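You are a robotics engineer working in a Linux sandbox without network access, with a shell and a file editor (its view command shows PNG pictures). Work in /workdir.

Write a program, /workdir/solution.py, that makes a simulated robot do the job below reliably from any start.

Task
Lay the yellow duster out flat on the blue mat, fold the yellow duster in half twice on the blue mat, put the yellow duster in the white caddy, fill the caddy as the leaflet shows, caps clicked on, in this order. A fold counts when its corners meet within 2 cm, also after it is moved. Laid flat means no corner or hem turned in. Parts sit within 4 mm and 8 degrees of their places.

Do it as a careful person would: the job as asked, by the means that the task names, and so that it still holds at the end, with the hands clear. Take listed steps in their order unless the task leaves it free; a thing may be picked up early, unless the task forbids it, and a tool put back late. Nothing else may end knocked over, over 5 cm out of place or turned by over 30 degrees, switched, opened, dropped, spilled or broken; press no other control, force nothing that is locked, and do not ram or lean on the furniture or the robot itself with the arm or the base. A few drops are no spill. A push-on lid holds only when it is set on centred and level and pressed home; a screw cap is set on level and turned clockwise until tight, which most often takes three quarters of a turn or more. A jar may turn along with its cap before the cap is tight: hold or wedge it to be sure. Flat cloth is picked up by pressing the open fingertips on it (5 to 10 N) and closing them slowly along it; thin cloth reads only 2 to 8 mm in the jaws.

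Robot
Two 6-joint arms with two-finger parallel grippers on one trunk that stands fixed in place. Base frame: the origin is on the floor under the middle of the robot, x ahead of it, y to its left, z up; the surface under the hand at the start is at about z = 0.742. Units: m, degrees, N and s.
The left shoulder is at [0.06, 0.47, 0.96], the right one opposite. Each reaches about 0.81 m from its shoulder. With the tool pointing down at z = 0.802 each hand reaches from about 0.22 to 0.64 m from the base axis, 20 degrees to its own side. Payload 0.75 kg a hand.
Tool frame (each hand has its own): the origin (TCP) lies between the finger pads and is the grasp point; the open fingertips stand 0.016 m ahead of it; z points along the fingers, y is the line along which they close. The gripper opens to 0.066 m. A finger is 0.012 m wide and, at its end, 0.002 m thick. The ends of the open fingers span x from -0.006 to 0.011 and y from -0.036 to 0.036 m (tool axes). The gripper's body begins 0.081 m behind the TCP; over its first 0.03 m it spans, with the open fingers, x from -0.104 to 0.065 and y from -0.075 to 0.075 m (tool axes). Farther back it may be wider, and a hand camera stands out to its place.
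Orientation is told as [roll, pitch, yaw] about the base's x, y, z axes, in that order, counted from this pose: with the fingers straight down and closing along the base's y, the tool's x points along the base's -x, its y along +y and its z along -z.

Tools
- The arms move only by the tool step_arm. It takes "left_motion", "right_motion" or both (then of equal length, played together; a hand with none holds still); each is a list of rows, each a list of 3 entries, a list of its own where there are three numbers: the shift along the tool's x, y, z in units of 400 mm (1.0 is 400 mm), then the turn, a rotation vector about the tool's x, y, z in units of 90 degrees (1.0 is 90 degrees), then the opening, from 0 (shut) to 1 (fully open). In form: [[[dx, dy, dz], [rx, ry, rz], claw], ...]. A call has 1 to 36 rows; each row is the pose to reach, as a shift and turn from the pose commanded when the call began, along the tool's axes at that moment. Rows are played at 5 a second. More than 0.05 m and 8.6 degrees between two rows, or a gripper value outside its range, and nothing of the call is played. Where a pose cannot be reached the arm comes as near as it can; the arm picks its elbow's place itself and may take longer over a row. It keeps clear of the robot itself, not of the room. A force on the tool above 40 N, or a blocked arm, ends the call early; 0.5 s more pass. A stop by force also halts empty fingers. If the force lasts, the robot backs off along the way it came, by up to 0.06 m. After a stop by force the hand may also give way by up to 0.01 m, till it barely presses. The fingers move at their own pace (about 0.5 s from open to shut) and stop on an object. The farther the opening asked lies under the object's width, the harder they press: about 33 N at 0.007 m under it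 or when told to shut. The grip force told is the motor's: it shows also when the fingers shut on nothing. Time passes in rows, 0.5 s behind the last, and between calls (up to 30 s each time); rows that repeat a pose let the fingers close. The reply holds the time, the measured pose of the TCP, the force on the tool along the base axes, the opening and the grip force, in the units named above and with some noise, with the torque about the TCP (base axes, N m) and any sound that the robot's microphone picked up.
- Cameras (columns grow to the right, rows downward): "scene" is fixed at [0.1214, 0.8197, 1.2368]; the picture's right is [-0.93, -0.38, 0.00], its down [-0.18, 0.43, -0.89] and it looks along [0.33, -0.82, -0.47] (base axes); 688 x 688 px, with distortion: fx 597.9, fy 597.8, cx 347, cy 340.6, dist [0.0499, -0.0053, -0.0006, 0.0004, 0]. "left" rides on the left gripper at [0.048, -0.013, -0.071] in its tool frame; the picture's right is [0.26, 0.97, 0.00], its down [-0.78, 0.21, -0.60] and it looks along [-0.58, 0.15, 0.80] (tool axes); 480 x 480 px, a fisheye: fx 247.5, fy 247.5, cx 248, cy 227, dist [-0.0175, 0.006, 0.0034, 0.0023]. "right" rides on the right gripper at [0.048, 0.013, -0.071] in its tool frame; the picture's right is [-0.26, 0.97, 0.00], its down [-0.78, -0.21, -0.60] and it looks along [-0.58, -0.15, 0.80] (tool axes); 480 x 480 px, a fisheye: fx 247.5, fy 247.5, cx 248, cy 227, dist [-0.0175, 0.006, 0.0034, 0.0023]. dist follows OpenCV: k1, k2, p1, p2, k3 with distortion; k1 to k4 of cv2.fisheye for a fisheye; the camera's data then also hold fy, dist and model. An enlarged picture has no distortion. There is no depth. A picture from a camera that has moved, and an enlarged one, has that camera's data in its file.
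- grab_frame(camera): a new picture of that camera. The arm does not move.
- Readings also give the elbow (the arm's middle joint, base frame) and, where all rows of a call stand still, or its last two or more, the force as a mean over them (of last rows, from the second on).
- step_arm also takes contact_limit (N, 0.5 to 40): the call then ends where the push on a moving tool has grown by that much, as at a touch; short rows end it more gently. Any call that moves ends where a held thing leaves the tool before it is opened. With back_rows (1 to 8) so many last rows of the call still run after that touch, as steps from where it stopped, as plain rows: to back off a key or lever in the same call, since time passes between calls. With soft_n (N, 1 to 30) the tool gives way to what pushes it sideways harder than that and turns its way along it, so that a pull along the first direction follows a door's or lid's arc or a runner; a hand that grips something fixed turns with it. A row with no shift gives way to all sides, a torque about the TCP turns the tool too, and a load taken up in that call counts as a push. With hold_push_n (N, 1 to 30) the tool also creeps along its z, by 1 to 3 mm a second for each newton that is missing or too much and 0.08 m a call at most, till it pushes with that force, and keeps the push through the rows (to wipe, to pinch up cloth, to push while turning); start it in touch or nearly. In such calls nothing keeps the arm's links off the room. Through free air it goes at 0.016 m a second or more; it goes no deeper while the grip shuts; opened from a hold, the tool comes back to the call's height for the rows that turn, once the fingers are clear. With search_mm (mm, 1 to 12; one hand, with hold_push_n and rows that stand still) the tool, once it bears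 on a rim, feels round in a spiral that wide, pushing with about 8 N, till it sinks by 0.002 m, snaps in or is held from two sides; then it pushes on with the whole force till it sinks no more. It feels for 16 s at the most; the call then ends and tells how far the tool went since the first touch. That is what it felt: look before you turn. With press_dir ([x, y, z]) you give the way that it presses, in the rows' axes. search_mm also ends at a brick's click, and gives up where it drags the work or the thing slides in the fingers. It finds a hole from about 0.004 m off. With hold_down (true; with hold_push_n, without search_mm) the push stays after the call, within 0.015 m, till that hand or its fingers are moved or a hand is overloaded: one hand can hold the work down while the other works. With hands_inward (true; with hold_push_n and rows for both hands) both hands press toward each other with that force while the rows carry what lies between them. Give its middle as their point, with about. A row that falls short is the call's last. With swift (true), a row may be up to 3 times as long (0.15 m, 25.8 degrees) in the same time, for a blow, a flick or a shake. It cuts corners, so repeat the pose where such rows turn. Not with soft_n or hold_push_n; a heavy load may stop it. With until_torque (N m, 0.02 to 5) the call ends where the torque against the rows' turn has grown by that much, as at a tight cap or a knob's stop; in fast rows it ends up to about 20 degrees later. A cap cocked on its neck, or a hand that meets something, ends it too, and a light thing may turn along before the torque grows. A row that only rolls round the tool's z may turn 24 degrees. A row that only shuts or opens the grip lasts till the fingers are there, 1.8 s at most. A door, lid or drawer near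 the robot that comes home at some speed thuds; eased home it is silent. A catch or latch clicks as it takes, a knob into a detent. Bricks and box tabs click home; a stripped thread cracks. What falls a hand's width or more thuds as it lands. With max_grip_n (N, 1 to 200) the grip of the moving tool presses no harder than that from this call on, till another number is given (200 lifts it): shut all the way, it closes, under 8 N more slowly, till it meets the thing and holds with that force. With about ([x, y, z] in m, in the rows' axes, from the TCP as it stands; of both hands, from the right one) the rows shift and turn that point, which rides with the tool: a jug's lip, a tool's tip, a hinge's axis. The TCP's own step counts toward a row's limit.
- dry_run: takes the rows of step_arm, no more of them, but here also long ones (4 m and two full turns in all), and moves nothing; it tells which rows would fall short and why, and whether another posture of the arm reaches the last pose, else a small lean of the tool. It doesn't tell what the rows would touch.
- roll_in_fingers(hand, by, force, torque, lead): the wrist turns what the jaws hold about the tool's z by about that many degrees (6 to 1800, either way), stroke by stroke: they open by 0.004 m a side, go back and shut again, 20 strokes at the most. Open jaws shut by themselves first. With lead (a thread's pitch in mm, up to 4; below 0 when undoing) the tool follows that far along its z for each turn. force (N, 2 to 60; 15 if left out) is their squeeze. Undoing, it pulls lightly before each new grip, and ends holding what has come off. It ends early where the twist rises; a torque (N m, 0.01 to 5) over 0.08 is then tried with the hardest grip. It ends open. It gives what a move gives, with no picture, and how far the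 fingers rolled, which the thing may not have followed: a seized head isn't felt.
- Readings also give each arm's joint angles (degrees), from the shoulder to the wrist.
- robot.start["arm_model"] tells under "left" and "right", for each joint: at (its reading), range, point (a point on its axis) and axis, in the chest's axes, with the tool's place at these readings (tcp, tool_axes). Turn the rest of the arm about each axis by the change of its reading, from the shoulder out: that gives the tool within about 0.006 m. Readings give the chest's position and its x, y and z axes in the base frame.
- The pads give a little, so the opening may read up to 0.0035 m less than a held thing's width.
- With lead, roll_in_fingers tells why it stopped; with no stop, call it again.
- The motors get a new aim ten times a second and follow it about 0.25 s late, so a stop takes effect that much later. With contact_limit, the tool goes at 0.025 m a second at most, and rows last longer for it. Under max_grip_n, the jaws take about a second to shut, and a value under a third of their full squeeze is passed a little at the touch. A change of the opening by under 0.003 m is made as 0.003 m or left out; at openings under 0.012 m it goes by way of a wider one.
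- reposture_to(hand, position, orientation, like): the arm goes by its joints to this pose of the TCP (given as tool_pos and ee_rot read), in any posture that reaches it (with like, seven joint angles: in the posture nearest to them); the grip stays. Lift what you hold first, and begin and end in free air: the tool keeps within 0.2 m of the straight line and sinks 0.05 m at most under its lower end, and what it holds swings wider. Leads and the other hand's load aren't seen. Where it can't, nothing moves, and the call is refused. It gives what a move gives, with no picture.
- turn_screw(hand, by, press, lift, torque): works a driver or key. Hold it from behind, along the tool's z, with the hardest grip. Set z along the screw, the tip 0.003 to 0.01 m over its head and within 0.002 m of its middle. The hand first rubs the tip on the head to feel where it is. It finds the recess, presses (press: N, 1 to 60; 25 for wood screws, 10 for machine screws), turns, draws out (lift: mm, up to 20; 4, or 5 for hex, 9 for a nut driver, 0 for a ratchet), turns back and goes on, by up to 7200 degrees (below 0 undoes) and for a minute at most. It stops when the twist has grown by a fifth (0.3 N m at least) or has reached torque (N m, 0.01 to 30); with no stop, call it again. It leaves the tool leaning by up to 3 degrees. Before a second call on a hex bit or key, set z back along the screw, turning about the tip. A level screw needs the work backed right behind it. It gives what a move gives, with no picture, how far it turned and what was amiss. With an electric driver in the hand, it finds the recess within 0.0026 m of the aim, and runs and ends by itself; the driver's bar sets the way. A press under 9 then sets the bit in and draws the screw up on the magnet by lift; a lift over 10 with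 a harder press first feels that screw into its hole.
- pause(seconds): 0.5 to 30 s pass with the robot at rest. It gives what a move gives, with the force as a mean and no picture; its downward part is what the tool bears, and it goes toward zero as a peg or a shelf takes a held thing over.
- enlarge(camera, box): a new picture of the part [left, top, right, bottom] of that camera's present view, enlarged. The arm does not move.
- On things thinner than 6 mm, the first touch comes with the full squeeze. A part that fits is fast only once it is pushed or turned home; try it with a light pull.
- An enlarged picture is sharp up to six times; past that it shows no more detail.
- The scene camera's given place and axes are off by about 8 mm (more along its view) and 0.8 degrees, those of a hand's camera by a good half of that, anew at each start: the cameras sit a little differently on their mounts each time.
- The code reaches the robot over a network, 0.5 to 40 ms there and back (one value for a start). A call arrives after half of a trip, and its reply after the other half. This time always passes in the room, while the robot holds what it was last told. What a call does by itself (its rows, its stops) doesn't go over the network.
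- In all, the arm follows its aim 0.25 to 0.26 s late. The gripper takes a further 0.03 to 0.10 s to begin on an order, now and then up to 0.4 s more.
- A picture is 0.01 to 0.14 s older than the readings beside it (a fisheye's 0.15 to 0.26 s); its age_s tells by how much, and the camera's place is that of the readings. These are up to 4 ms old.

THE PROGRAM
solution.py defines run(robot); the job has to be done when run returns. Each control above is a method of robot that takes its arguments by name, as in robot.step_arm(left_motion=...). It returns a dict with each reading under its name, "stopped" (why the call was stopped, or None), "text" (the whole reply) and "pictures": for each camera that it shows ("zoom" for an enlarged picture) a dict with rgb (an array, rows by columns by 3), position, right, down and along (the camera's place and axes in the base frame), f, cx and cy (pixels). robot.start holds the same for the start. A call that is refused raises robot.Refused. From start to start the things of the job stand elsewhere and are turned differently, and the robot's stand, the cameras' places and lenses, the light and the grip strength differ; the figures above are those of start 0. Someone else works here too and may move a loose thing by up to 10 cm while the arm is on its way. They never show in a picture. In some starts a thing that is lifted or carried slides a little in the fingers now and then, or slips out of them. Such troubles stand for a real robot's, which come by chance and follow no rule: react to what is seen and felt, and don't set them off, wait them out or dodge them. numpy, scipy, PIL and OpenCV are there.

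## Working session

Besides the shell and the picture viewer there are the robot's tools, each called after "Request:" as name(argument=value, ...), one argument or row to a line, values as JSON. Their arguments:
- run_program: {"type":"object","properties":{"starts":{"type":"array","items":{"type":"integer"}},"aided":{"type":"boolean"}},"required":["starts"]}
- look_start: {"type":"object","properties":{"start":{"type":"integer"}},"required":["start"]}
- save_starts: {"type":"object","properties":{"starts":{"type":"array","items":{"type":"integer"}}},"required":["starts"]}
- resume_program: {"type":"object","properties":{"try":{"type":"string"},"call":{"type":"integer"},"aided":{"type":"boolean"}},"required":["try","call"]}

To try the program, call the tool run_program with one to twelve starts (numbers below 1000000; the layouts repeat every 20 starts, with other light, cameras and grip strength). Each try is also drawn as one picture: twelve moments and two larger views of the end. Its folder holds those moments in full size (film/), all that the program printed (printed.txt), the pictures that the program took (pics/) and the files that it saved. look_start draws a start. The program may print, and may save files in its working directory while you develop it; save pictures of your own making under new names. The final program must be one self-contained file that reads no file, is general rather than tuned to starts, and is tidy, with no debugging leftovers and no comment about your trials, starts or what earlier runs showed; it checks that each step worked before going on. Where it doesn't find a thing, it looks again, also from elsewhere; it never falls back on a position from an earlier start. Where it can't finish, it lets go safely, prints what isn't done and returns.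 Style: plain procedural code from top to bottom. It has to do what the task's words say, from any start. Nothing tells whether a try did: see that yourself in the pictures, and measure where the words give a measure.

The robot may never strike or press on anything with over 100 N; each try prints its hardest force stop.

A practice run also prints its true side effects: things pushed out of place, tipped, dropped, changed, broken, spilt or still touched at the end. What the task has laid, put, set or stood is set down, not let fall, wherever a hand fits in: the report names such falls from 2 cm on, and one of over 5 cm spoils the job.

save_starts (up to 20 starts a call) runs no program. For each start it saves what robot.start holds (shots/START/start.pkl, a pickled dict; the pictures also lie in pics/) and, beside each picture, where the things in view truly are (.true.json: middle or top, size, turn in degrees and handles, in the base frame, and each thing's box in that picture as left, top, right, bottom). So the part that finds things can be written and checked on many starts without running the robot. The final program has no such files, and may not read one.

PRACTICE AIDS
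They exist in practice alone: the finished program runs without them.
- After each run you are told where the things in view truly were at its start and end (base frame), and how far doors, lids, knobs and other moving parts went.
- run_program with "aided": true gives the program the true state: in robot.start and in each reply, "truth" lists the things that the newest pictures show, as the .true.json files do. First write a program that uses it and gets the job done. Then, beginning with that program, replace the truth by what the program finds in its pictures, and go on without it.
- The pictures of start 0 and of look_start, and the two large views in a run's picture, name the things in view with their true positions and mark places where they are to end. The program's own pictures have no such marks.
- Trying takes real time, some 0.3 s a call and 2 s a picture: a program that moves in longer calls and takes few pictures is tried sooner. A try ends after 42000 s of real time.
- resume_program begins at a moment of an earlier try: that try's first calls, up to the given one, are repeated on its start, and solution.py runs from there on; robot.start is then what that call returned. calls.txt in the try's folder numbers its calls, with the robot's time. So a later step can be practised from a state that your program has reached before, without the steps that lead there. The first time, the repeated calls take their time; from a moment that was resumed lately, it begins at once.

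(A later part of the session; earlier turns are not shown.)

```bash
cd /workdir; ls; wc -l src/*; cat src/j_fold.py
```

```text
build.py
dev
mont.py
peeks.py
pics
runs
shots
snaps.py
solution.py
src
start0
v
    31 src/a_head.py
   162 src/b_kin.py
   203 src/c_motion.py
   143 src/d_camera.py
   149 src/e_calib.py
   101 src/f_clear.py
   218 src/g_clothsee.py
   283 src/h_clothdo.py
   186 src/i_unfold.py
   395 src/j_fold.py
   278 src/k_partsee.py
   481 src/l_partdo.py
    33 src/m_main.py
  2663 total


# ---------------------------------------------------------------- folding the duster and putting it away

LAYING = ((0.06, 1.04), (0.36, 0.82), (0.6, 0.5), (0.82, 0.24), (1, 0))      # share of the way, and of the hanging length that is still aloft


def tipped(R, toward, by):
    """Tool axes swung so that the fingers point more toward a direction of the plan."""
    return rotvec(np.radians(by) * np.cross(at_height(toward, 0), UP)) @ R


def pointing(hand, xy, height, R, toward, wish):
    """A pose with the shut fingertips at xy, swung toward a direction as nearly by the wished angle, and sideways as little, as reach and room allow."""
    room, side = obstacles(), direction(angle_of(toward) + 90)
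    swings = [(by, aside) for by in np.arange(-50, 51, 2.5) for aside in np.arange(-40, 41, 2.5)]
    for by, aside in sorted(swings, key=lambda swing: (swing[0] - wish) ** 2 + 2 * swing[1] ** 2):
        goal = tips_at(xy, MAT_Z + height, tipped(tipped(R, side, aside), toward, by), 0.0)
        if reachable(hand, *goal[:2], 0.004):
            body = fine_balls(*goal[:2], 0.012)
            if gap(body, room) > 0.005 and (body[:, 2] - body[:, 3])[body[:, 3] > 0].min() > MAT_Z + 0.004:
                return goal
    dbg('unreached', hand, np.round(xy, 3), height)  #DBG
    return holding(hand, xy, height, yaw_of(R))


def far_hand():
    """The hand that takes the far side of the strip for the second fold."""
    return "right" if S["mat"][1] < 0.035 else "left"


def fold_over(start, end, heading, slack, length):
    """Lift the held line, so that the cloth falls in half, and lay it down along a way: gently at first, lest a hem turn under."""
    (left, _), (right, _) = grip_of("left"), grip_of("right")
    middle, back, half = (left + right) / 2, unit(start - end), (norm(left - right) - slack) / 2 * direction(heading)
    axes = {h: turn_z(wrap(heading - angle_of(left - right))) @ S["aim"][h][1] for h in HANDS}
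    marks = [(middle, 0.1)] + [(xy, length + 0.022) for xy in (middle, (middle + start) / 2, start)]
    marks += [(start + t * (end - start), max(0.02, share * length)) for t, share in LAYING]
    inner = min(HANDS, key=lambda h: SIDE[h] * half[0])
    for _ in range(4):
        ways = {h: [pointing(h, xy + SIDE[h] * half, height, axes[h], back, 5) for xy, height in marks] for h in HANDS}
        if way_gap(ways) > 0.012:
            break
        axes[inner] = tipped(axes[inner], -SIDE[inner] * half, 4)
    move({h: way[:4] for h, way in ways.items()}, step=0.03, hold=2)
    peek('left', 'hang', 0.14)  #DBG
    if not still_held():
        return False
    move({h: way[4:] for h, way in ways.items()}, step=0.025, hold=1)
    peek('left', 'down', 0.14)  #DBG
    let_go(HANDS)
    return True


def first_fold(cloth):
    """Lift the duster by the middles of its sides and lay it down away from the robot, the lower half a little longer."""
    near, far = by_nearness(cloth["corners"])
    middles = {h: far[h] + (near[h] - far[h]) * 9 / 16 for h in HANDS}
    across = unit(middles["left"] - middles["right"])
    middles = {h: edge_at(cloth, middles[h], -SIDE[h] * across) for h in HANDS}
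    found = pair_poses({h: pinch_options(h, middles[h] - SIDE[h] * 0.013 * across, angle_of(across), 0.044, 20, -SIDE[h] * 90) for h in HANDS})
    snap(cloth, found and found[1], 'flat')  #DBG
    if not found or not pinch(found[1]):
        return False
    end = np.array([max(S["mat"][0] - MAT_HALF[0] + 0.025, 0.305) + 0.155, S["mat"][1] + np.clip(SIDE[far_hand()] * 0.06 - S["mat"][1], -0.03, 0.04)])
    return fold_over(end - [0.22, 0], end, 90, -0.002, 0.157)


def loose_corner(cloth, side):
    """The near corner, on a side, of the rectangle round the folded duster, and the two outward directions there."""
    near, far = by_nearness(cloth["box"])
    return near[side], np.array([unit(near[side] - far[side]), unit(near[side] - near[OTHER[side]])])


def extent(cloth, within):
    """The duster's depth and width, so far from its left and near sides."""
    corner, sides = loose_corner(cloth, "left")
    inside = (corner - cloth["outline"]) @ sides.T
    return np.ptp(inside[inside[:, 1] < within, 0]), np.ptp(inside[inside[:, 0] < within, 1])


def read_corner(hand, corner, sides, layers):
    """Look at the loose corners from close by.

    Returns that of the uppermost layer or None, the corner of the angle that holds them all, and those that stand out under it."""
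    for near in (corner, corner - 0.025 * sides[0]):
        view = look(hand, box_round(near - 0.016 * sides.sum(0), 0.055))
        at = at_height(near, ground_at(near - 0.03 * sides.sum(0)) + layers * LAYER + 0.002)
        top = top_corner(view, at, sides)
        DEV['log'][-1]['view'].update(tag='ply%d' % layers, at=at, sides=sides, top=top, lower=[])  #DBG
        if top is not None:
            outer, rim = outer_corners(view, at - layers * LAYER / 2 * UP, sides)
            lower = [point for point in outer if norm(point - top) > 0.007]
            DEV['log'][-1]['view'].update(lower=lower + [rim])  #DBG
            dbg('read', hand[0], (top * 1000).round().tolist(), 'rim', ((rim - top) * 1000).round().tolist(), [((p - top) * 1000).round().tolist() for p in lower])  #DBG
            return top, rim, sorted(lower, key=lambda point: -point @ sides[0])
    return None, None, []


def go_over_corners(corners):
    """Take hands over loose corners, from where they see them and can stroke them. Returns their poses, or None."""
    inward = {hand: -unit(sides.sum(0)) for hand, (_, sides) in corners.items()}
    found = pair_poses({h: corner_options(h, corners[h][0], inward[h], 0.026, STROKING, 3, angle_of(inward[h]), [0.03 * inward[h]]) for h in corners})
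    hovers = found and {hand: raised((*goal[:2], JAW), 0.06) for hand, goal in found[1].items()}
    if hovers:
        travel({hand: hovers.get(hand, rest_pose(hand)) for hand in HANDS}, hold=1)
    return hovers


def stroke_from(hovers, spots, slides, layers):
    """Go down from where the hands hover, stroke the duster from spots on by so much, and go back."""
    goals = {}
    for hand, spot in spots.items():
        p, R, _ = hovers[hand]
        goals[hand] = tips_at(spot, (p + R @ TIP)[2] - 0.06 + layers * LAYER, R, STROKING)
    move({hand: [raised(goal, 0.04), raised(goal, 0.012)] for hand, goal in goals.items()}, step=0.025)
    stroke(goals, slides)
    move({hand: [goal, hovers[hand]] for hand, goal in lifted_off(goals, 0.03).items()}, step=0.025, hold=1)


def even_out(cloth):
    """Stroke the corners of the strip's upper layer onto those of the lower one. Returns the middle between them, or None."""
    corners = {hand: loose_corner(cloth, hand) for hand in HANDS}
    hovers, below, open_hands = go_over_corners(corners), {}, list(HANDS)
    for attempt in range(6 if hovers else 0):
        spots, slides = {}, {}
        for hand in list(open_hands):
            corner, sides = corners[hand]
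            top, _, lower = read_corner(hand, corner, sides, 2)
            if attempt == 0 and lower:
                below[hand] = lower[0]
            if top is not None and hand in below:
                slide = below[hand] + [0, -0.0065 + 0.0015 * SIDE[hand]] - top
                if norm(slide) < 0.0045 + 0.0007 * attempt:
                    open_hands.remove(hand)
                else:
                    spots[hand], slides[hand] = top - (0.016, 0.016, 0.026)[attempt % 3] * sides.sum(0), at_most(slide, 0.04)
        tcloth('even%d' % attempt)  #DBG
        if not open_hands:
            return (below["left"] + below["right"]) / 2
        if len(below) < 2 or attempt == 5:
            break
        if spots:
            stroke_from(hovers, spots, slides, 2)
    return None


def hem_at(view, near, inward, z):
    """Where the duster begins, at a height, on the line through a point."""
    line = near + np.arange(-0.03, 0.03, 0.0005)[:, None] * inward
    seen = sample(cloth_mask(view).astype(np.float32), project(view, np.c_[line, np.full(len(line), z)])[None])[0]
    return line[np.argmax(seen > 0.5)]


def margin_at(hand, near, inward):
    """Look at the hem about a point. Returns where the duster begins, and how far its lower layer lies bare there."""
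    view = look(hand, box_round(near + 0.01 * inward, 0.045))
    hem = hem_at(view, near, inward, MAT_Z + 0.001)
    edges = edges_at(view, at_height(hem + 0.005 * inward, MAT_Z + 0.004), -inward)
    DEV['log'][-1]['view'].update(tag='hem', at=at_height(hem, MAT_Z), sides=np.array([-inward, direction(angle_of(inward) + 90)]), top=edges[0][0] if edges else None, lower=[hem])  #DBG
    return hem, max(0.0, (edges[0][0] - hem) @ inward) if edges else 0.0


def press_on_margin(hand, goal, inward, wish):
    """Bring the heels of the leaning fingertips to bear so far inside the hem, by sight. Returns the pose that did it."""
    for attempt in range(3):
        press_down({hand: goal}, 7)
        p, R = pose(hand)
        heels = [p + R @ [HEEL, side * (goal[2] / 2 - 0.004), TIP[2]] for side in (-1, 1)]
        view = look(hand, box_round(heels[0] / 2 + heels[1] / 2, 0.035))
        lack = wish - np.mean([(heel[:2] - hem_at(view, heel[:2], inward, heel[2])) @ inward for heel in heels])
        DEV['log'][-1]['view'].update(tag='heel', heels=heels, hems=[hem_at(view, heel[:2], inward, heel[2]) for heel in heels])  #DBG
        dbg('heel', round((wish - lack) * 1000, 1), 'wish', round(wish * 1000, 1), 'z', round((heels[0][2] - MAT_Z) * 1000, 1))  #DBG
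        if abs(lack) < 0.0016 or attempt == 2:
            break
        goal = slid(goal, at_most(lack * inward, 0.006))
        move({hand: [lifted_off({hand: goal}, 0.012)[hand], raised(goal, 0.025), raised(goal, 0.011)]}, step=0.015)
    move(shifted([hand], {hand: V['bias'] * inward}))
    return goal


def pinch_deeper(hand, goal, inward):
    """Let go of the ridge that has been pinched up, and pinch it farther in. Returns the pose that did it."""
    over = lifted_off({hand: goal}, V['up'])[hand]
    move({hand: over[:2]}, step=0.01)
    peek(hand, 'first', 0.035)  #DBG
    set_jaws({hand: V['reopen']}, hold=1)
    peek(hand, 'opened', 0.035)  #DBG
    goal = slid((*goal[:2], V['reopen']), V['deeper'] * inward)
    move({hand: raised(goal, V['up'])}, step=0.006)
    press_down({hand: goal}, V['force'])
    peek(hand, 'again', 0.035)  #DBG
    nip({hand: goal})
    return goal


def second_fold(cloth, hem):
    """Lift the strip by its middle and lay it down toward the caddy.

    At the open side a margin of the lower hem is laid bare: the fingertips pinch that, and the pads take the upper hem with it."""
    far, outer, inner = by_nearness(cloth["corners"])[1], far_hand(), OTHER[far_hand()]
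    inward = -loose_corner(cloth, "left")[1][0]
    hem, crease = edge_at(cloth, hem, inward), edge_at(cloth, (far["left"] + far["right"]) / 2 + [0, V['c_off']], -inward)

    def poses():
        leaning = [option for option in pinch_options(inner, hem + 0.0075 * inward, angle_of(inward), 0.044, 20, angle_of(inward))
                   if -option[1][1][2, 2] < np.cos(np.radians(26))]
        found = pair_poses({inner: leaning, outer: pinch_options(outer, crease - 0.005 * inward, angle_of(inward), 0.044, 20, angle_of(inward))})
        return found and found[1]

    goals = poses()
    snap(cloth, goals, 'strip')  #DBG
    if not goals:
        return False
    travel({inner: raised(goals[inner], 0.05), outer: raised(slid(goals[outer], [0.01, SIDE[outer] * 0.17]), 0.13)}, hold=1)
    for attempt in range(4):
        hem, bare = margin_at(inner, hem, inward)
        dbg('hem', hem.round(4), crease.round(4), 'bare', round(bare * 1000))  #DBG
        goals, lack = poses() or goals, V['bare'] - bare
        if abs(lack) < 0.0021 or attempt == 3:
            break
        pushing = {inner: raised(slid(goals[inner], (bare + 0.0095) * inward), 2 * LAYER)}
        approach(pushing)
        stroke(pushing, {inner: (lack + 0.0025 * np.sign(lack)) * inward})
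        move({inner: [lifted_off(pushing, 0.02)[inner], raised(goals[inner], 0.05)]}, step=0.025, hold=1)
    move({outer: [raised(slid(goals[outer], [0.01, SIDE[outer] * 0.06]), 0.06), raised(goals[outer], 0.05)]})
    approach(goals)
    goals[inner] = press_on_margin(inner, goals[inner], inward, np.clip(bare / 2, 0.003, 0.005))
    press_down({outer: goals[outer]}, 7)
    if V['deeper']:
        nip(goals)
        goals[inner] = pinch_deeper(inner, goals[inner], inward)
    if not take_up(goals):
        return False
    peek(inner, 'lifted', 0.059)  #DBG
    x = (grip_of("left")[0] + grip_of("right")[0])[0] / 2
    end = np.array([x, max(S["mat"][1] - MAT_HALF[1] + 0.035, -0.1) if outer == "right" else 0.0])
    reach = np.sqrt(0.72 ** 2 - (grip_of("right")[0][0] - S["shoulder"]["right"][0]) ** 2) + S["shoulder"]["right"][1]
    return fold_over(np.array([x, min(end[1] + 0.23, reach)]), end, 90 + SIDE[inner] * 90, -0.003, 0.137)


def pat_down(hover, hand, tip, outward, layers):
    """Come down aslant on the tip of a corner, so that it lies flat if it stood up, and go back."""
    goal = tips_at(tip - 0.005 * outward, ground_at(tip) + layers * LAYER + 0.001, hover[1], STROKING)
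    move({hand: [raised(slid(goal, -0.024 * outward), 0.04), raised(slid(goal, -0.02 * outward), 0.018), raised(slid(goal, -0.002 * outward), 0.005)]}, step=0.02)
    move({hand: pressed(hand, goal, 4)}, step=0.008, hold=1)
    move({hand: [lifted_off({hand: goal}, 0.03)[hand], hover]}, step=0.025, hold=1)


def square_up(cloth):
    """Pat the uppermost of the four corners down, and stroke it toward the others if it lies off them. Tells whether they then meet."""
    corner, sides = loose_corner(cloth, "left")
    hovers, patted = go_over_corners({"left": (corner, sides)}), False
    for attempt in range(7 if hovers else 0):
        top, rim, _ = read_corner("left", corner, sides, 4)
        tcloth('sq%d' % attempt)  #DBG
        if top is None or norm(rim - top) > 0.035:
            return False
        slide = rim - [0.004, 0.001] @ sides - top
        if attempt and norm(slide) > 0.007 + 0.0005 * attempt:
            stroke_from(hovers, {"left": top - 0.016 * sides.sum(0)}, {"left": slide}, 4)
            patted = False
        elif patted:
            return True
        else:
            pat_down(hovers["left"], "left", top, unit(sides.sum(0)), 4)
            patted = True
    return False


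def sweep_axes(hand, points, inward):
    """The most upright tool axes, closing along inward, that reach all the points; or None."""
    for skew in (0, 7.5, 15, 22.5):
        heading = bearing(hand, points[0]) + wrap(angle_of(inward) + 90 - bearing(hand, points[0]), 180)
        heading += skew * np.sign(wrap(bearing(hand, points[0]) - heading))
        tilt = least_tilt(hand, points, heading, 45, 0.006, 7.5) or least_tilt(hand, points, heading, 45, 0.006)
        if tilt is not None:
            return facing(heading, tilt)
    return None


def sweep_up(hand, edge, inward, R, depth):
    """Pin all four layers with one fingertip, and with the other sweep their edge up against it. Tells whether cloth is held."""
    pin, thick = edge + depth * inward, 4 * LAYER
    along = R[:2, 1] * np.sign(R[:2, 1] @ inward)

    def bearing_pose(opening):
        roll = np.degrees(np.arcsin(thick / max(opening, 3.5 * thick)))
        height = ground_at(edge) + 0.0055 * np.sqrt(1 - R[2, 2] ** 2) - 0.001 + min(thick, opening / 3.5) / 2
        return tips_at(pin - along * max(opening, 0.006) / 2, height, tipped(R, along, roll), opening)

    first = bearing_pose(depth + 0.008)
    approach({hand: first})
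    if not press_down({hand: first}, 8):
        return False
    follow({hand: [pressed(hand, bearing_pose(opening), 8) for opening in np.linspace(first[2], 0.006, 7)[1:]]}, max_grip_n=CLOTH_GRIP)
    set_jaws({hand: 0.0}, hold=1, max_grip_n=CLOTH_GRIP)
    move({hand: tips_at(pin + 0.004 * inward, MAT_Z + 0.03, R, 0.0)}, step=0.015, hold=1)
    peek(hand, 'swept')  #DBG
    return has_cloth(hand)


def put_away(cloth, depth, thinnest):
    """Take the folded duster up by its right side and draw it over the caddy's wall into the tray. Too thin a grip holds one layer only."""
    near, far = by_nearness(cloth["box"])
    centre, inward = cloth["box"].mean(0), unit(near["left"] - near["right"])
    edge = edge_at(cloth, centre, inward)
    pin, R = edge + depth * inward, sweep_axes("right", [at_height(edge + 0.01 * inward, MAT_Z + z) for z in (0.01, 0.05)], inward)
    snap(cloth, [edge], 'packet')  #DBG
    if R is None or not sweep_up("right", edge, inward, R, depth) or width("right") < thinnest:
        let_go(["right"])
        return False
    back = direction(S["caddy"][2] + 90)
    R, last = turn_z(wrap(angle_of(back) - angle_of(inward))) @ R, S["caddy"][:2] + ((pin - centre) @ inward - 0.004) * back
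    marks = [(pin - 0.04 * inward, 0.05), (last + 0.17 * back, 0.07), (last + 0.07 * back, 0.07), (last + 0.012 * back, 0.045), (last, 0.02)]
    way = [pointing("right", xy, height, R, back, 0) for xy, height in marks if (pin - xy) @ back > 0.03]
    move({"right": way}, step=0.02)
    peek('right', 'in', 0.14)  #DBG
    held = has_cloth("right")
    let_go(["right"], 0.03)
    return held


def packet_meets(cloth):
    """Look at the loose corners in the tray from outside them. Tells whether they still meet."""
    corner, sides = loose_corner(cloth, "left")
    for heading in (-45, -30, -15, 0):
        goal = tips_at(corner - 0.012 * sides.sum(0), FLOOR_Z + 0.085, facing(heading), JAW)
        if reachable("right", *goal[:2]):
            break
    travel({"right": goal, "left": rest_pose("left")}, hold=1)
    top, rim, _ = read_corner("right", corner, sides, 4)
    return top is not None and norm(rim - top) < 0.014


def measures(cloth, least, most, within=1.0):
    """Tells whether the duster's depth and width lie between two pairs of values. A layer that is off, seen or not, changes them."""
    dbg('SIZE', [round(x * 1000) for x in extent(cloth, within)], round(cloth['share'], 3))  #DBG
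    return np.all(np.less(least, extent(cloth, within)) & np.less(extent(cloth, within), most))


def is_packet(cloth, deepest):
    return cloth["share"] < 0.3 and measures(cloth, (0.154, 0.154), (deepest, 0.173), 0.06)


def fold_twice(cloth):
    """Fold the flat duster in half, and in half again. Returns what is then seen of it, and whether its corners meet."""
    mark('FLAT', cloth)  #DBG
    folded, cloth = first_fold(cloth), find_cloth(work_centre())
    mark('FOLD1', cloth)  #DBG
    if not folded or not measures(cloth, (0.169, 0.3), (0.205, 0.34)):
        return cloth, False
    hem, cloth = even_out(cloth), find_cloth(work_centre())
    mark('ALIGNED', cloth)  #DBG
    for _ in range(2):
        if hem is None or not measures(cloth, (0.156, 0.3), (0.169, 0.335)):
            return cloth, False
        folded, cloth = second_fold(cloth, hem), find_cloth(work_centre())
        mark('FOLD2', cloth)  #DBG
        if folded:
            break
    if not folded or not is_packet(cloth, 0.176):
        return cloth, False
    square, cloth = square_up(cloth), find_cloth(cloth["centre"])
    mark('EVEN2', cloth)  #DBG
    return cloth, square and is_packet(cloth, 0.1725)


def into_tray(cloth):
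    """Put the folded duster in the caddy. Returns what is then seen of it, and whether it lies in the tray with its corners together."""
    find_caddy()
    for depth, thinnest in ((0.018, 0.003), (0.03, 0.0), (0.024, 0.0)):
        carried = put_away(cloth, depth, thinnest)
        cloth = find_cloth(S["caddy"][:2] if carried else cloth["centre"], 0.2)
        mark('TRAY' if carried else 'NOPUT', cloth)  #DBG
        if not is_packet(cloth, 0.1695 if carried else 0.176):
            break
        reach = np.abs((cloth["outline"] - S["caddy"][:2]) @ turn_z(S["caddy"][2])[:2, :2]).max()
        dbg('reach', round(reach * 1000))  #DBG
        if reach < TRAY_HALF + 0.004:
            return cloth, packet_meets(cloth)
        if not on_mat(cloth["corners"]):
            break
    return cloth, False


def stow_duster(cloth):
    """Lay the duster out, fold it and put it in the caddy. Where a check fails, open it out again and begin anew."""
    toward, done = unit([1, -0.35]), False
    while not done:
        cloth, done = fold_twice(lay_flat(cloth, toward))
        if done:
            cloth, done = into_tray(cloth)
        toward = direction(135 if cloth["share"] < 0.4 else 180)
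        dbg('VERDICT', done)  #DBG
```

```bash
cd /workdir; cat src/a_head.py src/b_kin.py src/c_motion.py
```

```text
"""Lay out and fold the duster, put it in the caddy, then stand the cleaning kit in the caddy's wells.

Lengths are in metres and angles in degrees unless a name says otherwise. All poses are true poses in
the base frame: the motion layer makes up for joint offsets, sag and friction.
"""
import cv2
import numpy as np
from scipy import ndimage, signal
from scipy.optimize import least_squares
from scipy.spatial.transform import Rotation

HANDS = ("left", "right")
SIDE = {"left": 1, "right": -1}
OTHER = {"left": "right", "right": "left"}
UP = np.array([0.0, 0.0, 1.0])

MAT_Z = 0.742
TABLE_Z = 0.740
MAT_HALF = np.array([0.2193, 0.2143])

JAW = 0.066
TIP = np.array([0.0025, 0.0, 0.016])     # middle of the fingertips, tool frame
HEEL = 0.008                             # how far their edge runs toward the hand's camera

S = {}                                   # everything that is learnt while the program runs


class GiveUp(Exception):
    """A step cannot be finished."""


# ---------------------------------------------------------------- geometry and kinematics

DOWN = np.diag([-1.0, 1.0, -1.0])
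FLANGE = np.array([[0.0, 0.0, 1.0], [0.0, 1.0, 0.0], [-1.0, 0.0, 0.0]])
SOFTNESS = np.radians([0, 0.15, 0.165, 0, 0.5, 0])      # how far the joints that bear weight give to a newton metre
ARM_SPAN = 0.592                         # farthest shoulder-to-wrist distance that is used


def rotvec(v):
    return cv2.Rodrigues(np.asarray(v, float))[0]


def rotlog(R):
    return Rotation.from_matrix(R).as_rotvec()


def turn_z(deg):
    return rotvec([0, 0, np.radians(deg)])


def unit(v):
    v = np.asarray(v, float)
    return v / (np.linalg.norm(v, axis=-1, keepdims=True) + 1e-12)


def norm(v):
    return np.linalg.norm(v, axis=-1)


def wrap(deg, period=360):
    return (deg + period / 2) % period - period / 2


def angle_of(v):
    return np.degrees(np.arctan2(v[1], v[0]))


def direction(deg):
    return np.array([np.cos(np.radians(deg)), np.sin(np.radians(deg))])


def at_height(xy, z):
    return np.array([xy[0], xy[1], z])


def facing(heading, tilt=0.0, twist=0.0):
    """Tool axes with the fingers leaning by tilt toward heading; without twist they close level, across it."""
    return turn_z(heading) @ rotvec([0, -np.radians(tilt), 0]) @ turn_z(twist) @ DOWN


def bearing(hand, p):
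    return angle_of(np.asarray(p)[:2] - S["shoulder"][hand][:2])


def forward(hand, q):
    """TCP, tool axes and the joints' axes and points for six joint angles (radians)."""
    s = -SIDE[hand]
    shoulder = S["shoulder"][hand]
    R1 = rotvec([0, 0, s * q[0]])
    R2 = R1 @ rotvec([0, q[1], 0])
    R3 = R2 @ rotvec([0, q[2] - np.pi / 2, 0])
    R5 = R3 @ rotvec([s * q[3], 0, 0]) @ rotvec([0, q[4], 0])
    elbow = shoulder + R2 @ [0.06, 0, 0.3]
    wrist = elbow + 0.3 * R3[:, 0]
    R = R5 @ rotvec([s * q[5], 0, 0]) @ FLANGE
    return wrist + 0.2 * R[:, 2], R, (R1[:, 1], R5[:, 1], elbow, wrist)


def inverse(hand, p, R, near=None):
    """Joint angles (radians) for a tool pose, in the wrist posture nearest to near."""
    s = -SIDE[hand]
    w = p - 0.2 * R[:, 2] - S["shoulder"][hand]
    yaw, out, d = np.arctan2(w[1], w[0]), np.hypot(w[0], w[1]), norm(w)
    upper, lower, crank = np.hypot(0.06, 0.3), 0.3, np.arctan2(0.06, 0.3)
    at_shoulder = np.arccos(np.clip((upper ** 2 + d ** 2 - lower ** 2) / (2 * upper * d), -1, 1))
    at_elbow = np.arccos(np.clip((upper ** 2 + lower ** 2 - d ** 2) / (2 * upper * lower), -1, 1))
    q2, q3 = np.arctan2(out, w[2]) - at_shoulder - crank, np.pi - at_elbow + crank
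    M = (rotvec([0, 0, yaw]) @ rotvec([0, q2 + q3 - np.pi / 2, 0])).T @ R @ FLANGE.T
    roll, pitch = np.arctan2(M[1, 0], -M[2, 0]), np.arccos(np.clip(M[0, 0], -1, 1))
    twist = np.arctan2(M[0, 1], M[0, 2])
    both = wrap(np.array([[s * yaw, q2, q3, s * roll, pitch, s * twist],
                          [s * yaw, q2, q3, s * roll + np.pi, -pitch, s * twist + np.pi]]), 2 * np.pi)
    return both[np.argmin(np.abs(both[:, 3] - (0 if near is None else near[3])))]


def reachable(hand, p, R, margin=0.0):
    d = norm(p - 0.2 * R[:, 2] - S["shoulder"][hand])
    q = np.degrees(inverse(hand, p, R))
    return (0.16 < d < ARM_SPAN - margin and q[1] - np.degrees(S["offset"][hand][1]) < 69 - 200 * margin
            and 8 < q[4] < 120 and abs(q[5]) < 165 and abs(q[3]) < 80)


def least_tilt(hand, points, heading, most=45, margin=0.012, least=0):
    """The smallest lean toward heading with which the hand reaches all the points, or None."""
    for tilt in np.arange(least, most + 0.1, 2.5):
        if all(reachable(hand, p, facing(heading, tilt), margin) for p in points):
            return tilt
    return None


def pressed(hand, goal, force):
    """The pose to aim at so that the soft arm bears straight down on goal with a force."""
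    q = inverse(hand, *goal[:2])
    p, _, (hinge, wrist_hinge, elbow, wrist) = forward(hand, q)
    for joint, axis, point in ((1, hinge, S["shoulder"][hand]), (2, hinge, elbow), (4, wrist_hinge, wrist)):
        q[joint] -= force * SOFTNESS[joint] * np.cross(axis, p - point)[2]
    return (*forward(hand, q)[:2], goal[2])


def sag(hand, q):
    """How far gravity pulls each joint off its command (radians)."""
    p, R, (hinge, wrist_hinge, elbow, wrist) = forward(hand, q)
    shoulder = S["shoulder"][hand]
    loads = [(7.8, (shoulder + elbow) / 2), (6.9, (elbow + wrist) / 2), (8.8, wrist + 0.07 * R[:, 2] - 0.01 * R[:, 0])]

    def torque(axis, point, first):
        return sum(w * (axis[1] * (c - point)[0] - axis[0] * (c - point)[1]) for w, c in loads[first:])

    return SOFTNESS * [0, torque(hinge, shoulder, 0), torque(hinge, elbow, 1), 0, torque(wrist_hinge, wrist, 2), 0]


def hand_balls(p, R, opening):
    """Balls (x, y, z, radius) that fill out a hand."""
    half = opening / 2
    local = np.array([[0.002, half + 0.003, 0.008, 0.009], [0.002, half + 0.009, -0.012, 0.014], [0.0, half + 0.016, -0.036, 0.021],
                      [0.0, half + 0.018, -0.064, 0.024], [0.0, 0.05, -0.10, 0.032]])
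    local = np.vstack([local, local * [1, -1, 1, 1],
                       [[0.05, 0, -0.082, 0.026], [0, 0, -0.105, 0.04], [0, 0, -0.15, 0.04], [0, 0, -0.2, 0.04],
                        [-0.05, 0, -0.135, 0.025], [-0.088, 0, -0.122, 0.036]]])
    return np.c_[p + local[:, :3] @ R.T, local[:, 3]]


def finger_points(p, R, opening):
    """Points along the edges of the slim ends of the two fingers."""
    tip = np.array([[0.008, 0, 0.016], [0.008, 0.003, 0.016], [-0.004, 0, 0.016], [-0.004, 0.003, 0.016]])
    knee = np.array([[0.012, 0, -0.014], [0.012, 0.023, -0.014], [-0.015, 0, -0.014], [-0.015, 0.012, -0.014]])
    finger = np.linspace(tip, knee, 6).reshape(-1, 3) + [0, opening / 2, 0]
    return p + np.vstack([finger, finger * [1, -1, 1]]) @ R.T


def fine_balls(p, R, opening):
    """Like hand_balls, with the ends of the fingers traced closely."""
    points, balls = finger_points(p, R, opening), hand_balls(p, R, opening)
    return np.vstack([np.c_[points, np.zeros(len(points))], balls[balls[:, 3] > 0.02]])


def arm_balls(hand, p, R, opening):
    elbow, wrist = forward(hand, inverse(hand, p, R))[2][2:]
    return np.vstack([hand_balls(p, R, opening), np.c_[np.linspace(elbow, wrist, 7), np.full(7, 0.04)]])


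def gap(balls, others):
    """The least distance between two sets of balls."""
    if not len(others):
        return 1.0
    return (norm(balls[:, None, :3] - others[None, :, :3]) - balls[:, None, 3] - others[None, :, 3]).min()


def arms_gap(left, right):
    return gap(arm_balls("left", *left), arm_balls("right", *right))


# ---------------------------------------------------------------- motion

FRICTION = np.radians([0.28, 0.27, 0.48, 0.14, 0.14, 0.34])     # how far a moving joint trails its command, without load


def begin(robot):
    start = robot.start
    chest = np.array(start["chest position"])
    S.clear()
    S.update(robot=robot, shoulder={}, offset={}, mount={}, mount_read={}, command={}, aim={}, lead={},
             joints={}, lens=start["pictures"], gain={}, scene_fix=np.zeros(6), parts={}, tables={}, adrift=set(), clicks=0)
    S.update({"last seen": {}, "stowed": set(), "side shift": np.zeros(3)})
    for hand in HANDS:
        S["shoulder"][hand] = np.round(chest, 2) + [0.06, 0.47 * SIDE[hand], 0]
        S["offset"][hand] = np.zeros(6)
        S["lead"][hand] = np.zeros(6)
    take_readings(start)
    for hand in HANDS:
        p, R = read_pose(hand)
        picture = start["pictures"][hand]
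        S["mount_read"][hand] = (R.T @ (picture["position"] - p), R.T @ camera_axes(picture))
        S["mount"][hand] = np.zeros(6)
        S["aim"][hand] = (p, R, min(start[hand + "_grip_width"], JAW))
        lose_track(hand)


def read_pose(hand):
    reply = S["reply"]
    R = Rotation.from_euler("xyz", reply[hand + "_ee_rot"], degrees=True).as_matrix() @ DOWN
    return np.array(reply[hand + "_tool_pos"]), R


def take_readings(reply):
    S["reply"] = reply
    S["clicks"] += any(sound in str(reply.get("heard")) for sound in ("click", "snap"))
    for hand in HANDS:
        told = np.radians(np.delete(reply[hand + "_joint angles"], 2))
        S["joints"][hand] = inverse(hand, *read_pose(hand), told)


def pose(hand):
    """Where the TCP truly is, and its axes."""
    return forward(hand, S["joints"][hand] + S["offset"][hand])[:2]


def width(hand):
    return S["reply"][hand + "_grip_width"]


def tcp_for(tips, R):
    """The TCP that puts the middle of the fingertips at tips."""
    return np.asarray(tips, float) - R @ TIP


def friction(hand, q):
    return FRICTION + [0, 0.5, 0, 0, 0, 0] * np.abs(sag(hand, q))


def command_for(hand, q):
    """The pose to command so that the motors come to the angles q."""
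    return forward(hand, q - sag(hand, q) + friction(hand, q) * S["lead"][hand])[:2]


def lose_track(hand, opening=None):
    """After a move that the robot ended or steered by itself, go on from where the hand is."""
    S["aim"][hand] = (*pose(hand), S["aim"][hand][2] if opening is None else opening)
    S["lead"][hand] = np.zeros(6)
    S["command"][hand] = command_for(hand, S["joints"][hand])
    S["adrift"].add(hand)


def find_track(hand):
    """In free air, command a pose outright, so that the commanded pose is known again and the wrist is not flipped."""
    q = inverse(hand, *read_pose(hand))
    p, R = command_for(hand, q)
    try:
        reply = S["robot"].reposture_to(hand=hand, position=p.tolist(), like=np.insert(np.degrees(q), 2, 0).tolist(),
                                        orientation=Rotation.from_matrix(R @ DOWN).as_euler("xyz", degrees=True).tolist())
    except S["robot"].Refused:
        return
    take_readings(reply)
    S["command"][hand] = (p, R)
    S["adrift"].discard(hand)


def send(rows, **options):
    """Play commanded poses (position, axes, opening), as many for each hand. Returns why it stopped, or None."""
    count = len(next(iter(rows.values())))
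    size = int(np.ceil(count / np.ceil(count / 36)))
    for first in range(0, count, size):
        motions = {}
        for hand, poses in rows.items():
            p0, R0 = S["command"][hand]
            motions[hand + "_motion"] = [
                [(R0.T @ (p - p0) / 0.4).tolist(), (rotlog(R0.T @ R) / (np.pi / 2)).tolist(),
                 float(np.clip(opening / JAW, 0, 1))] for p, R, opening in poses[first:first + size]]
        reply = S["robot"].step_arm(**motions, **options)
        take_readings(reply)
        stopped = reply["stopped"] or ("out of reach" if "out of reach" in reply["text"] else None)
        for hand, poses in rows.items():
            S["command"][hand] = poses[first:first + size][-1][:2]
            if stopped:
                lose_track(hand, poses[first:first + size][-1][2])
        if reply["stopped"] and len(rows) == 1:
            lose_track(OTHER[next(iter(rows))])       # a stop also resets the command of the hand that holds still
        if stopped:
            return stopped
    return None


def follow(paths, hold=0, **options):
    """Move through true poses, one a row, and then rest for hold rows."""
    rows = {}
    for hand, path in paths.items():
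        before = inverse(hand, *S["aim"][hand][:2], S["joints"][hand])
        rows[hand] = []
        for p, R, opening in path:
            q = inverse(hand, p, R, before)
            lead = S["lead"][hand]
            extra = (lead - np.clip(lead, -1, 1)) * np.exp(-np.abs(q - before).max() / np.radians(12))
            S["lead"][hand] = np.clip(lead + (q - before) / np.radians(0.12), np.minimum(extra, 0) - 1, np.maximum(extra, 0) + 1)
            rows[hand].append((*command_for(hand, q - S["offset"][hand]), opening))
            before = q
        S["aim"][hand] = path[-1]
    rows = split_long_rows(rows)
    return send({hand: r + [r[-1]] * hold for hand, r in rows.items()}, **options)


def blend(a, b, t):
    return a[0] + (b[0] - a[0]) * t, a[1] @ rotvec(rotlog(a[1].T @ b[1]) * t), a[2] + (b[2] - a[2]) * t


def stride(a, b, step, turn):
    return max(norm(b[0] - a[0]) / step, np.degrees(norm(rotlog(a[1].T @ b[1]))) / turn)


def split_long_rows(rows):
    last = {hand: (*S["command"][hand], r[0][2]) for hand, r in rows.items()}
    out = {hand: [] for hand in rows}
    for i in range(len(next(iter(rows.values())))):
        parts = int(max(stride(last[h], rows[h][i], 0.0495, 8.5) for h in rows)) + 1
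        for hand in rows:
            out[hand] += [blend(last[hand], rows[hand][i], k / parts) for k in range(1, parts + 1)]
            last[hand] = rows[hand][i]
    return out


def move(goals, step=0.042, turn=7.2, hold=0, **options):
    """Move hands along straight lines through waypoints (position, axes, opening); None keeps a value."""
    ways = {}
    for hand, points in goals.items():
        ways[hand] = [S["aim"][hand]]
        for point in points if isinstance(points, list) else [points]:
            point = tuple(point) + (None,) * (3 - len(point))
            ways[hand].append(tuple(old if new is None else new for old, new in zip(ways[hand][-1], point)))
    legs = max(len(way) for way in ways.values()) - 1
    for way in ways.values():
        way += [way[-1]] * (legs + 1 - len(way))
    lengths = [max(max(stride(w[i], w[i + 1], step, turn), abs(w[i + 1][2] - w[i][2]) / 0.03, 1e-3)
                   for w in ways.values()) for i in range(legs)]
    ends = np.cumsum([0] + lengths)
    count = int(np.ceil(ends[-1] + (1.0 if ends[-1] > 1 else 0)))
    pace = np.minimum(1, np.minimum(np.arange(count) + 0.7, (count - np.arange(count) - 0.5) / 1.3))
    marks = np.interp(np.cumsum(pace) / pace.sum() * ends[-1], ends, np.arange(legs + 1))
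    paths = {hand: [blend(way[min(int(m), legs - 1)], way[min(int(m), legs - 1) + 1], m - min(int(m), legs - 1))
                    for m in marks] for hand, way in ways.items()}
    return follow(paths, hold, **options)


def set_jaws(openings, rows=1, hold=0, **options):
    """Open or shut the fingers over so many rows while the arms hold their commands."""
    poses = {}
    for hand, opening in openings.items():
        p, R, before = S["aim"][hand]
        poses[hand] = [(*S["command"][hand], o) for o in list(np.linspace(before, opening, rows + 1)[1:]) + [opening] * hold]
        S["aim"][hand] = (p, R, opening)
    return send(poses, **options)


def miss(hand):
    """From where the TCP is to where it should be."""
    return S["aim"][hand][0] - pose(hand)[0]


def settle(hands, tolerance=0.001, tries=3, slack=0.0):
    """Take out what sag and friction have left of the error, in free air. The height may stay off by slack."""
    for _ in range(tries):
        rows = {}
        for hand in hands:
            p, R, opening = S["aim"][hand]
            p = p - np.clip(miss(hand)[2], -slack, slack) * UP
            if norm(p - pose(hand)[0]) < tolerance and norm(rotlog(R.T @ pose(hand)[1])) < np.radians(1):
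                continue
            now = S["joints"][hand]
            q = inverse(hand, p, R, now) - S["offset"][hand]
            lead = (inverse(hand, *S["command"][hand], now) + sag(hand, now) - now) / friction(hand, now)
            way = np.sign(q - now) * (np.abs(q - now) > np.radians(0.07))
            S["lead"][hand] = np.where(way == 0, 0.8 * lead, way * np.clip(way * lead, 0.85, 3))
            rows[hand] = [(*command_for(hand, q), opening)]
        if not rows:
            return
        send(split_long_rows(rows))
```

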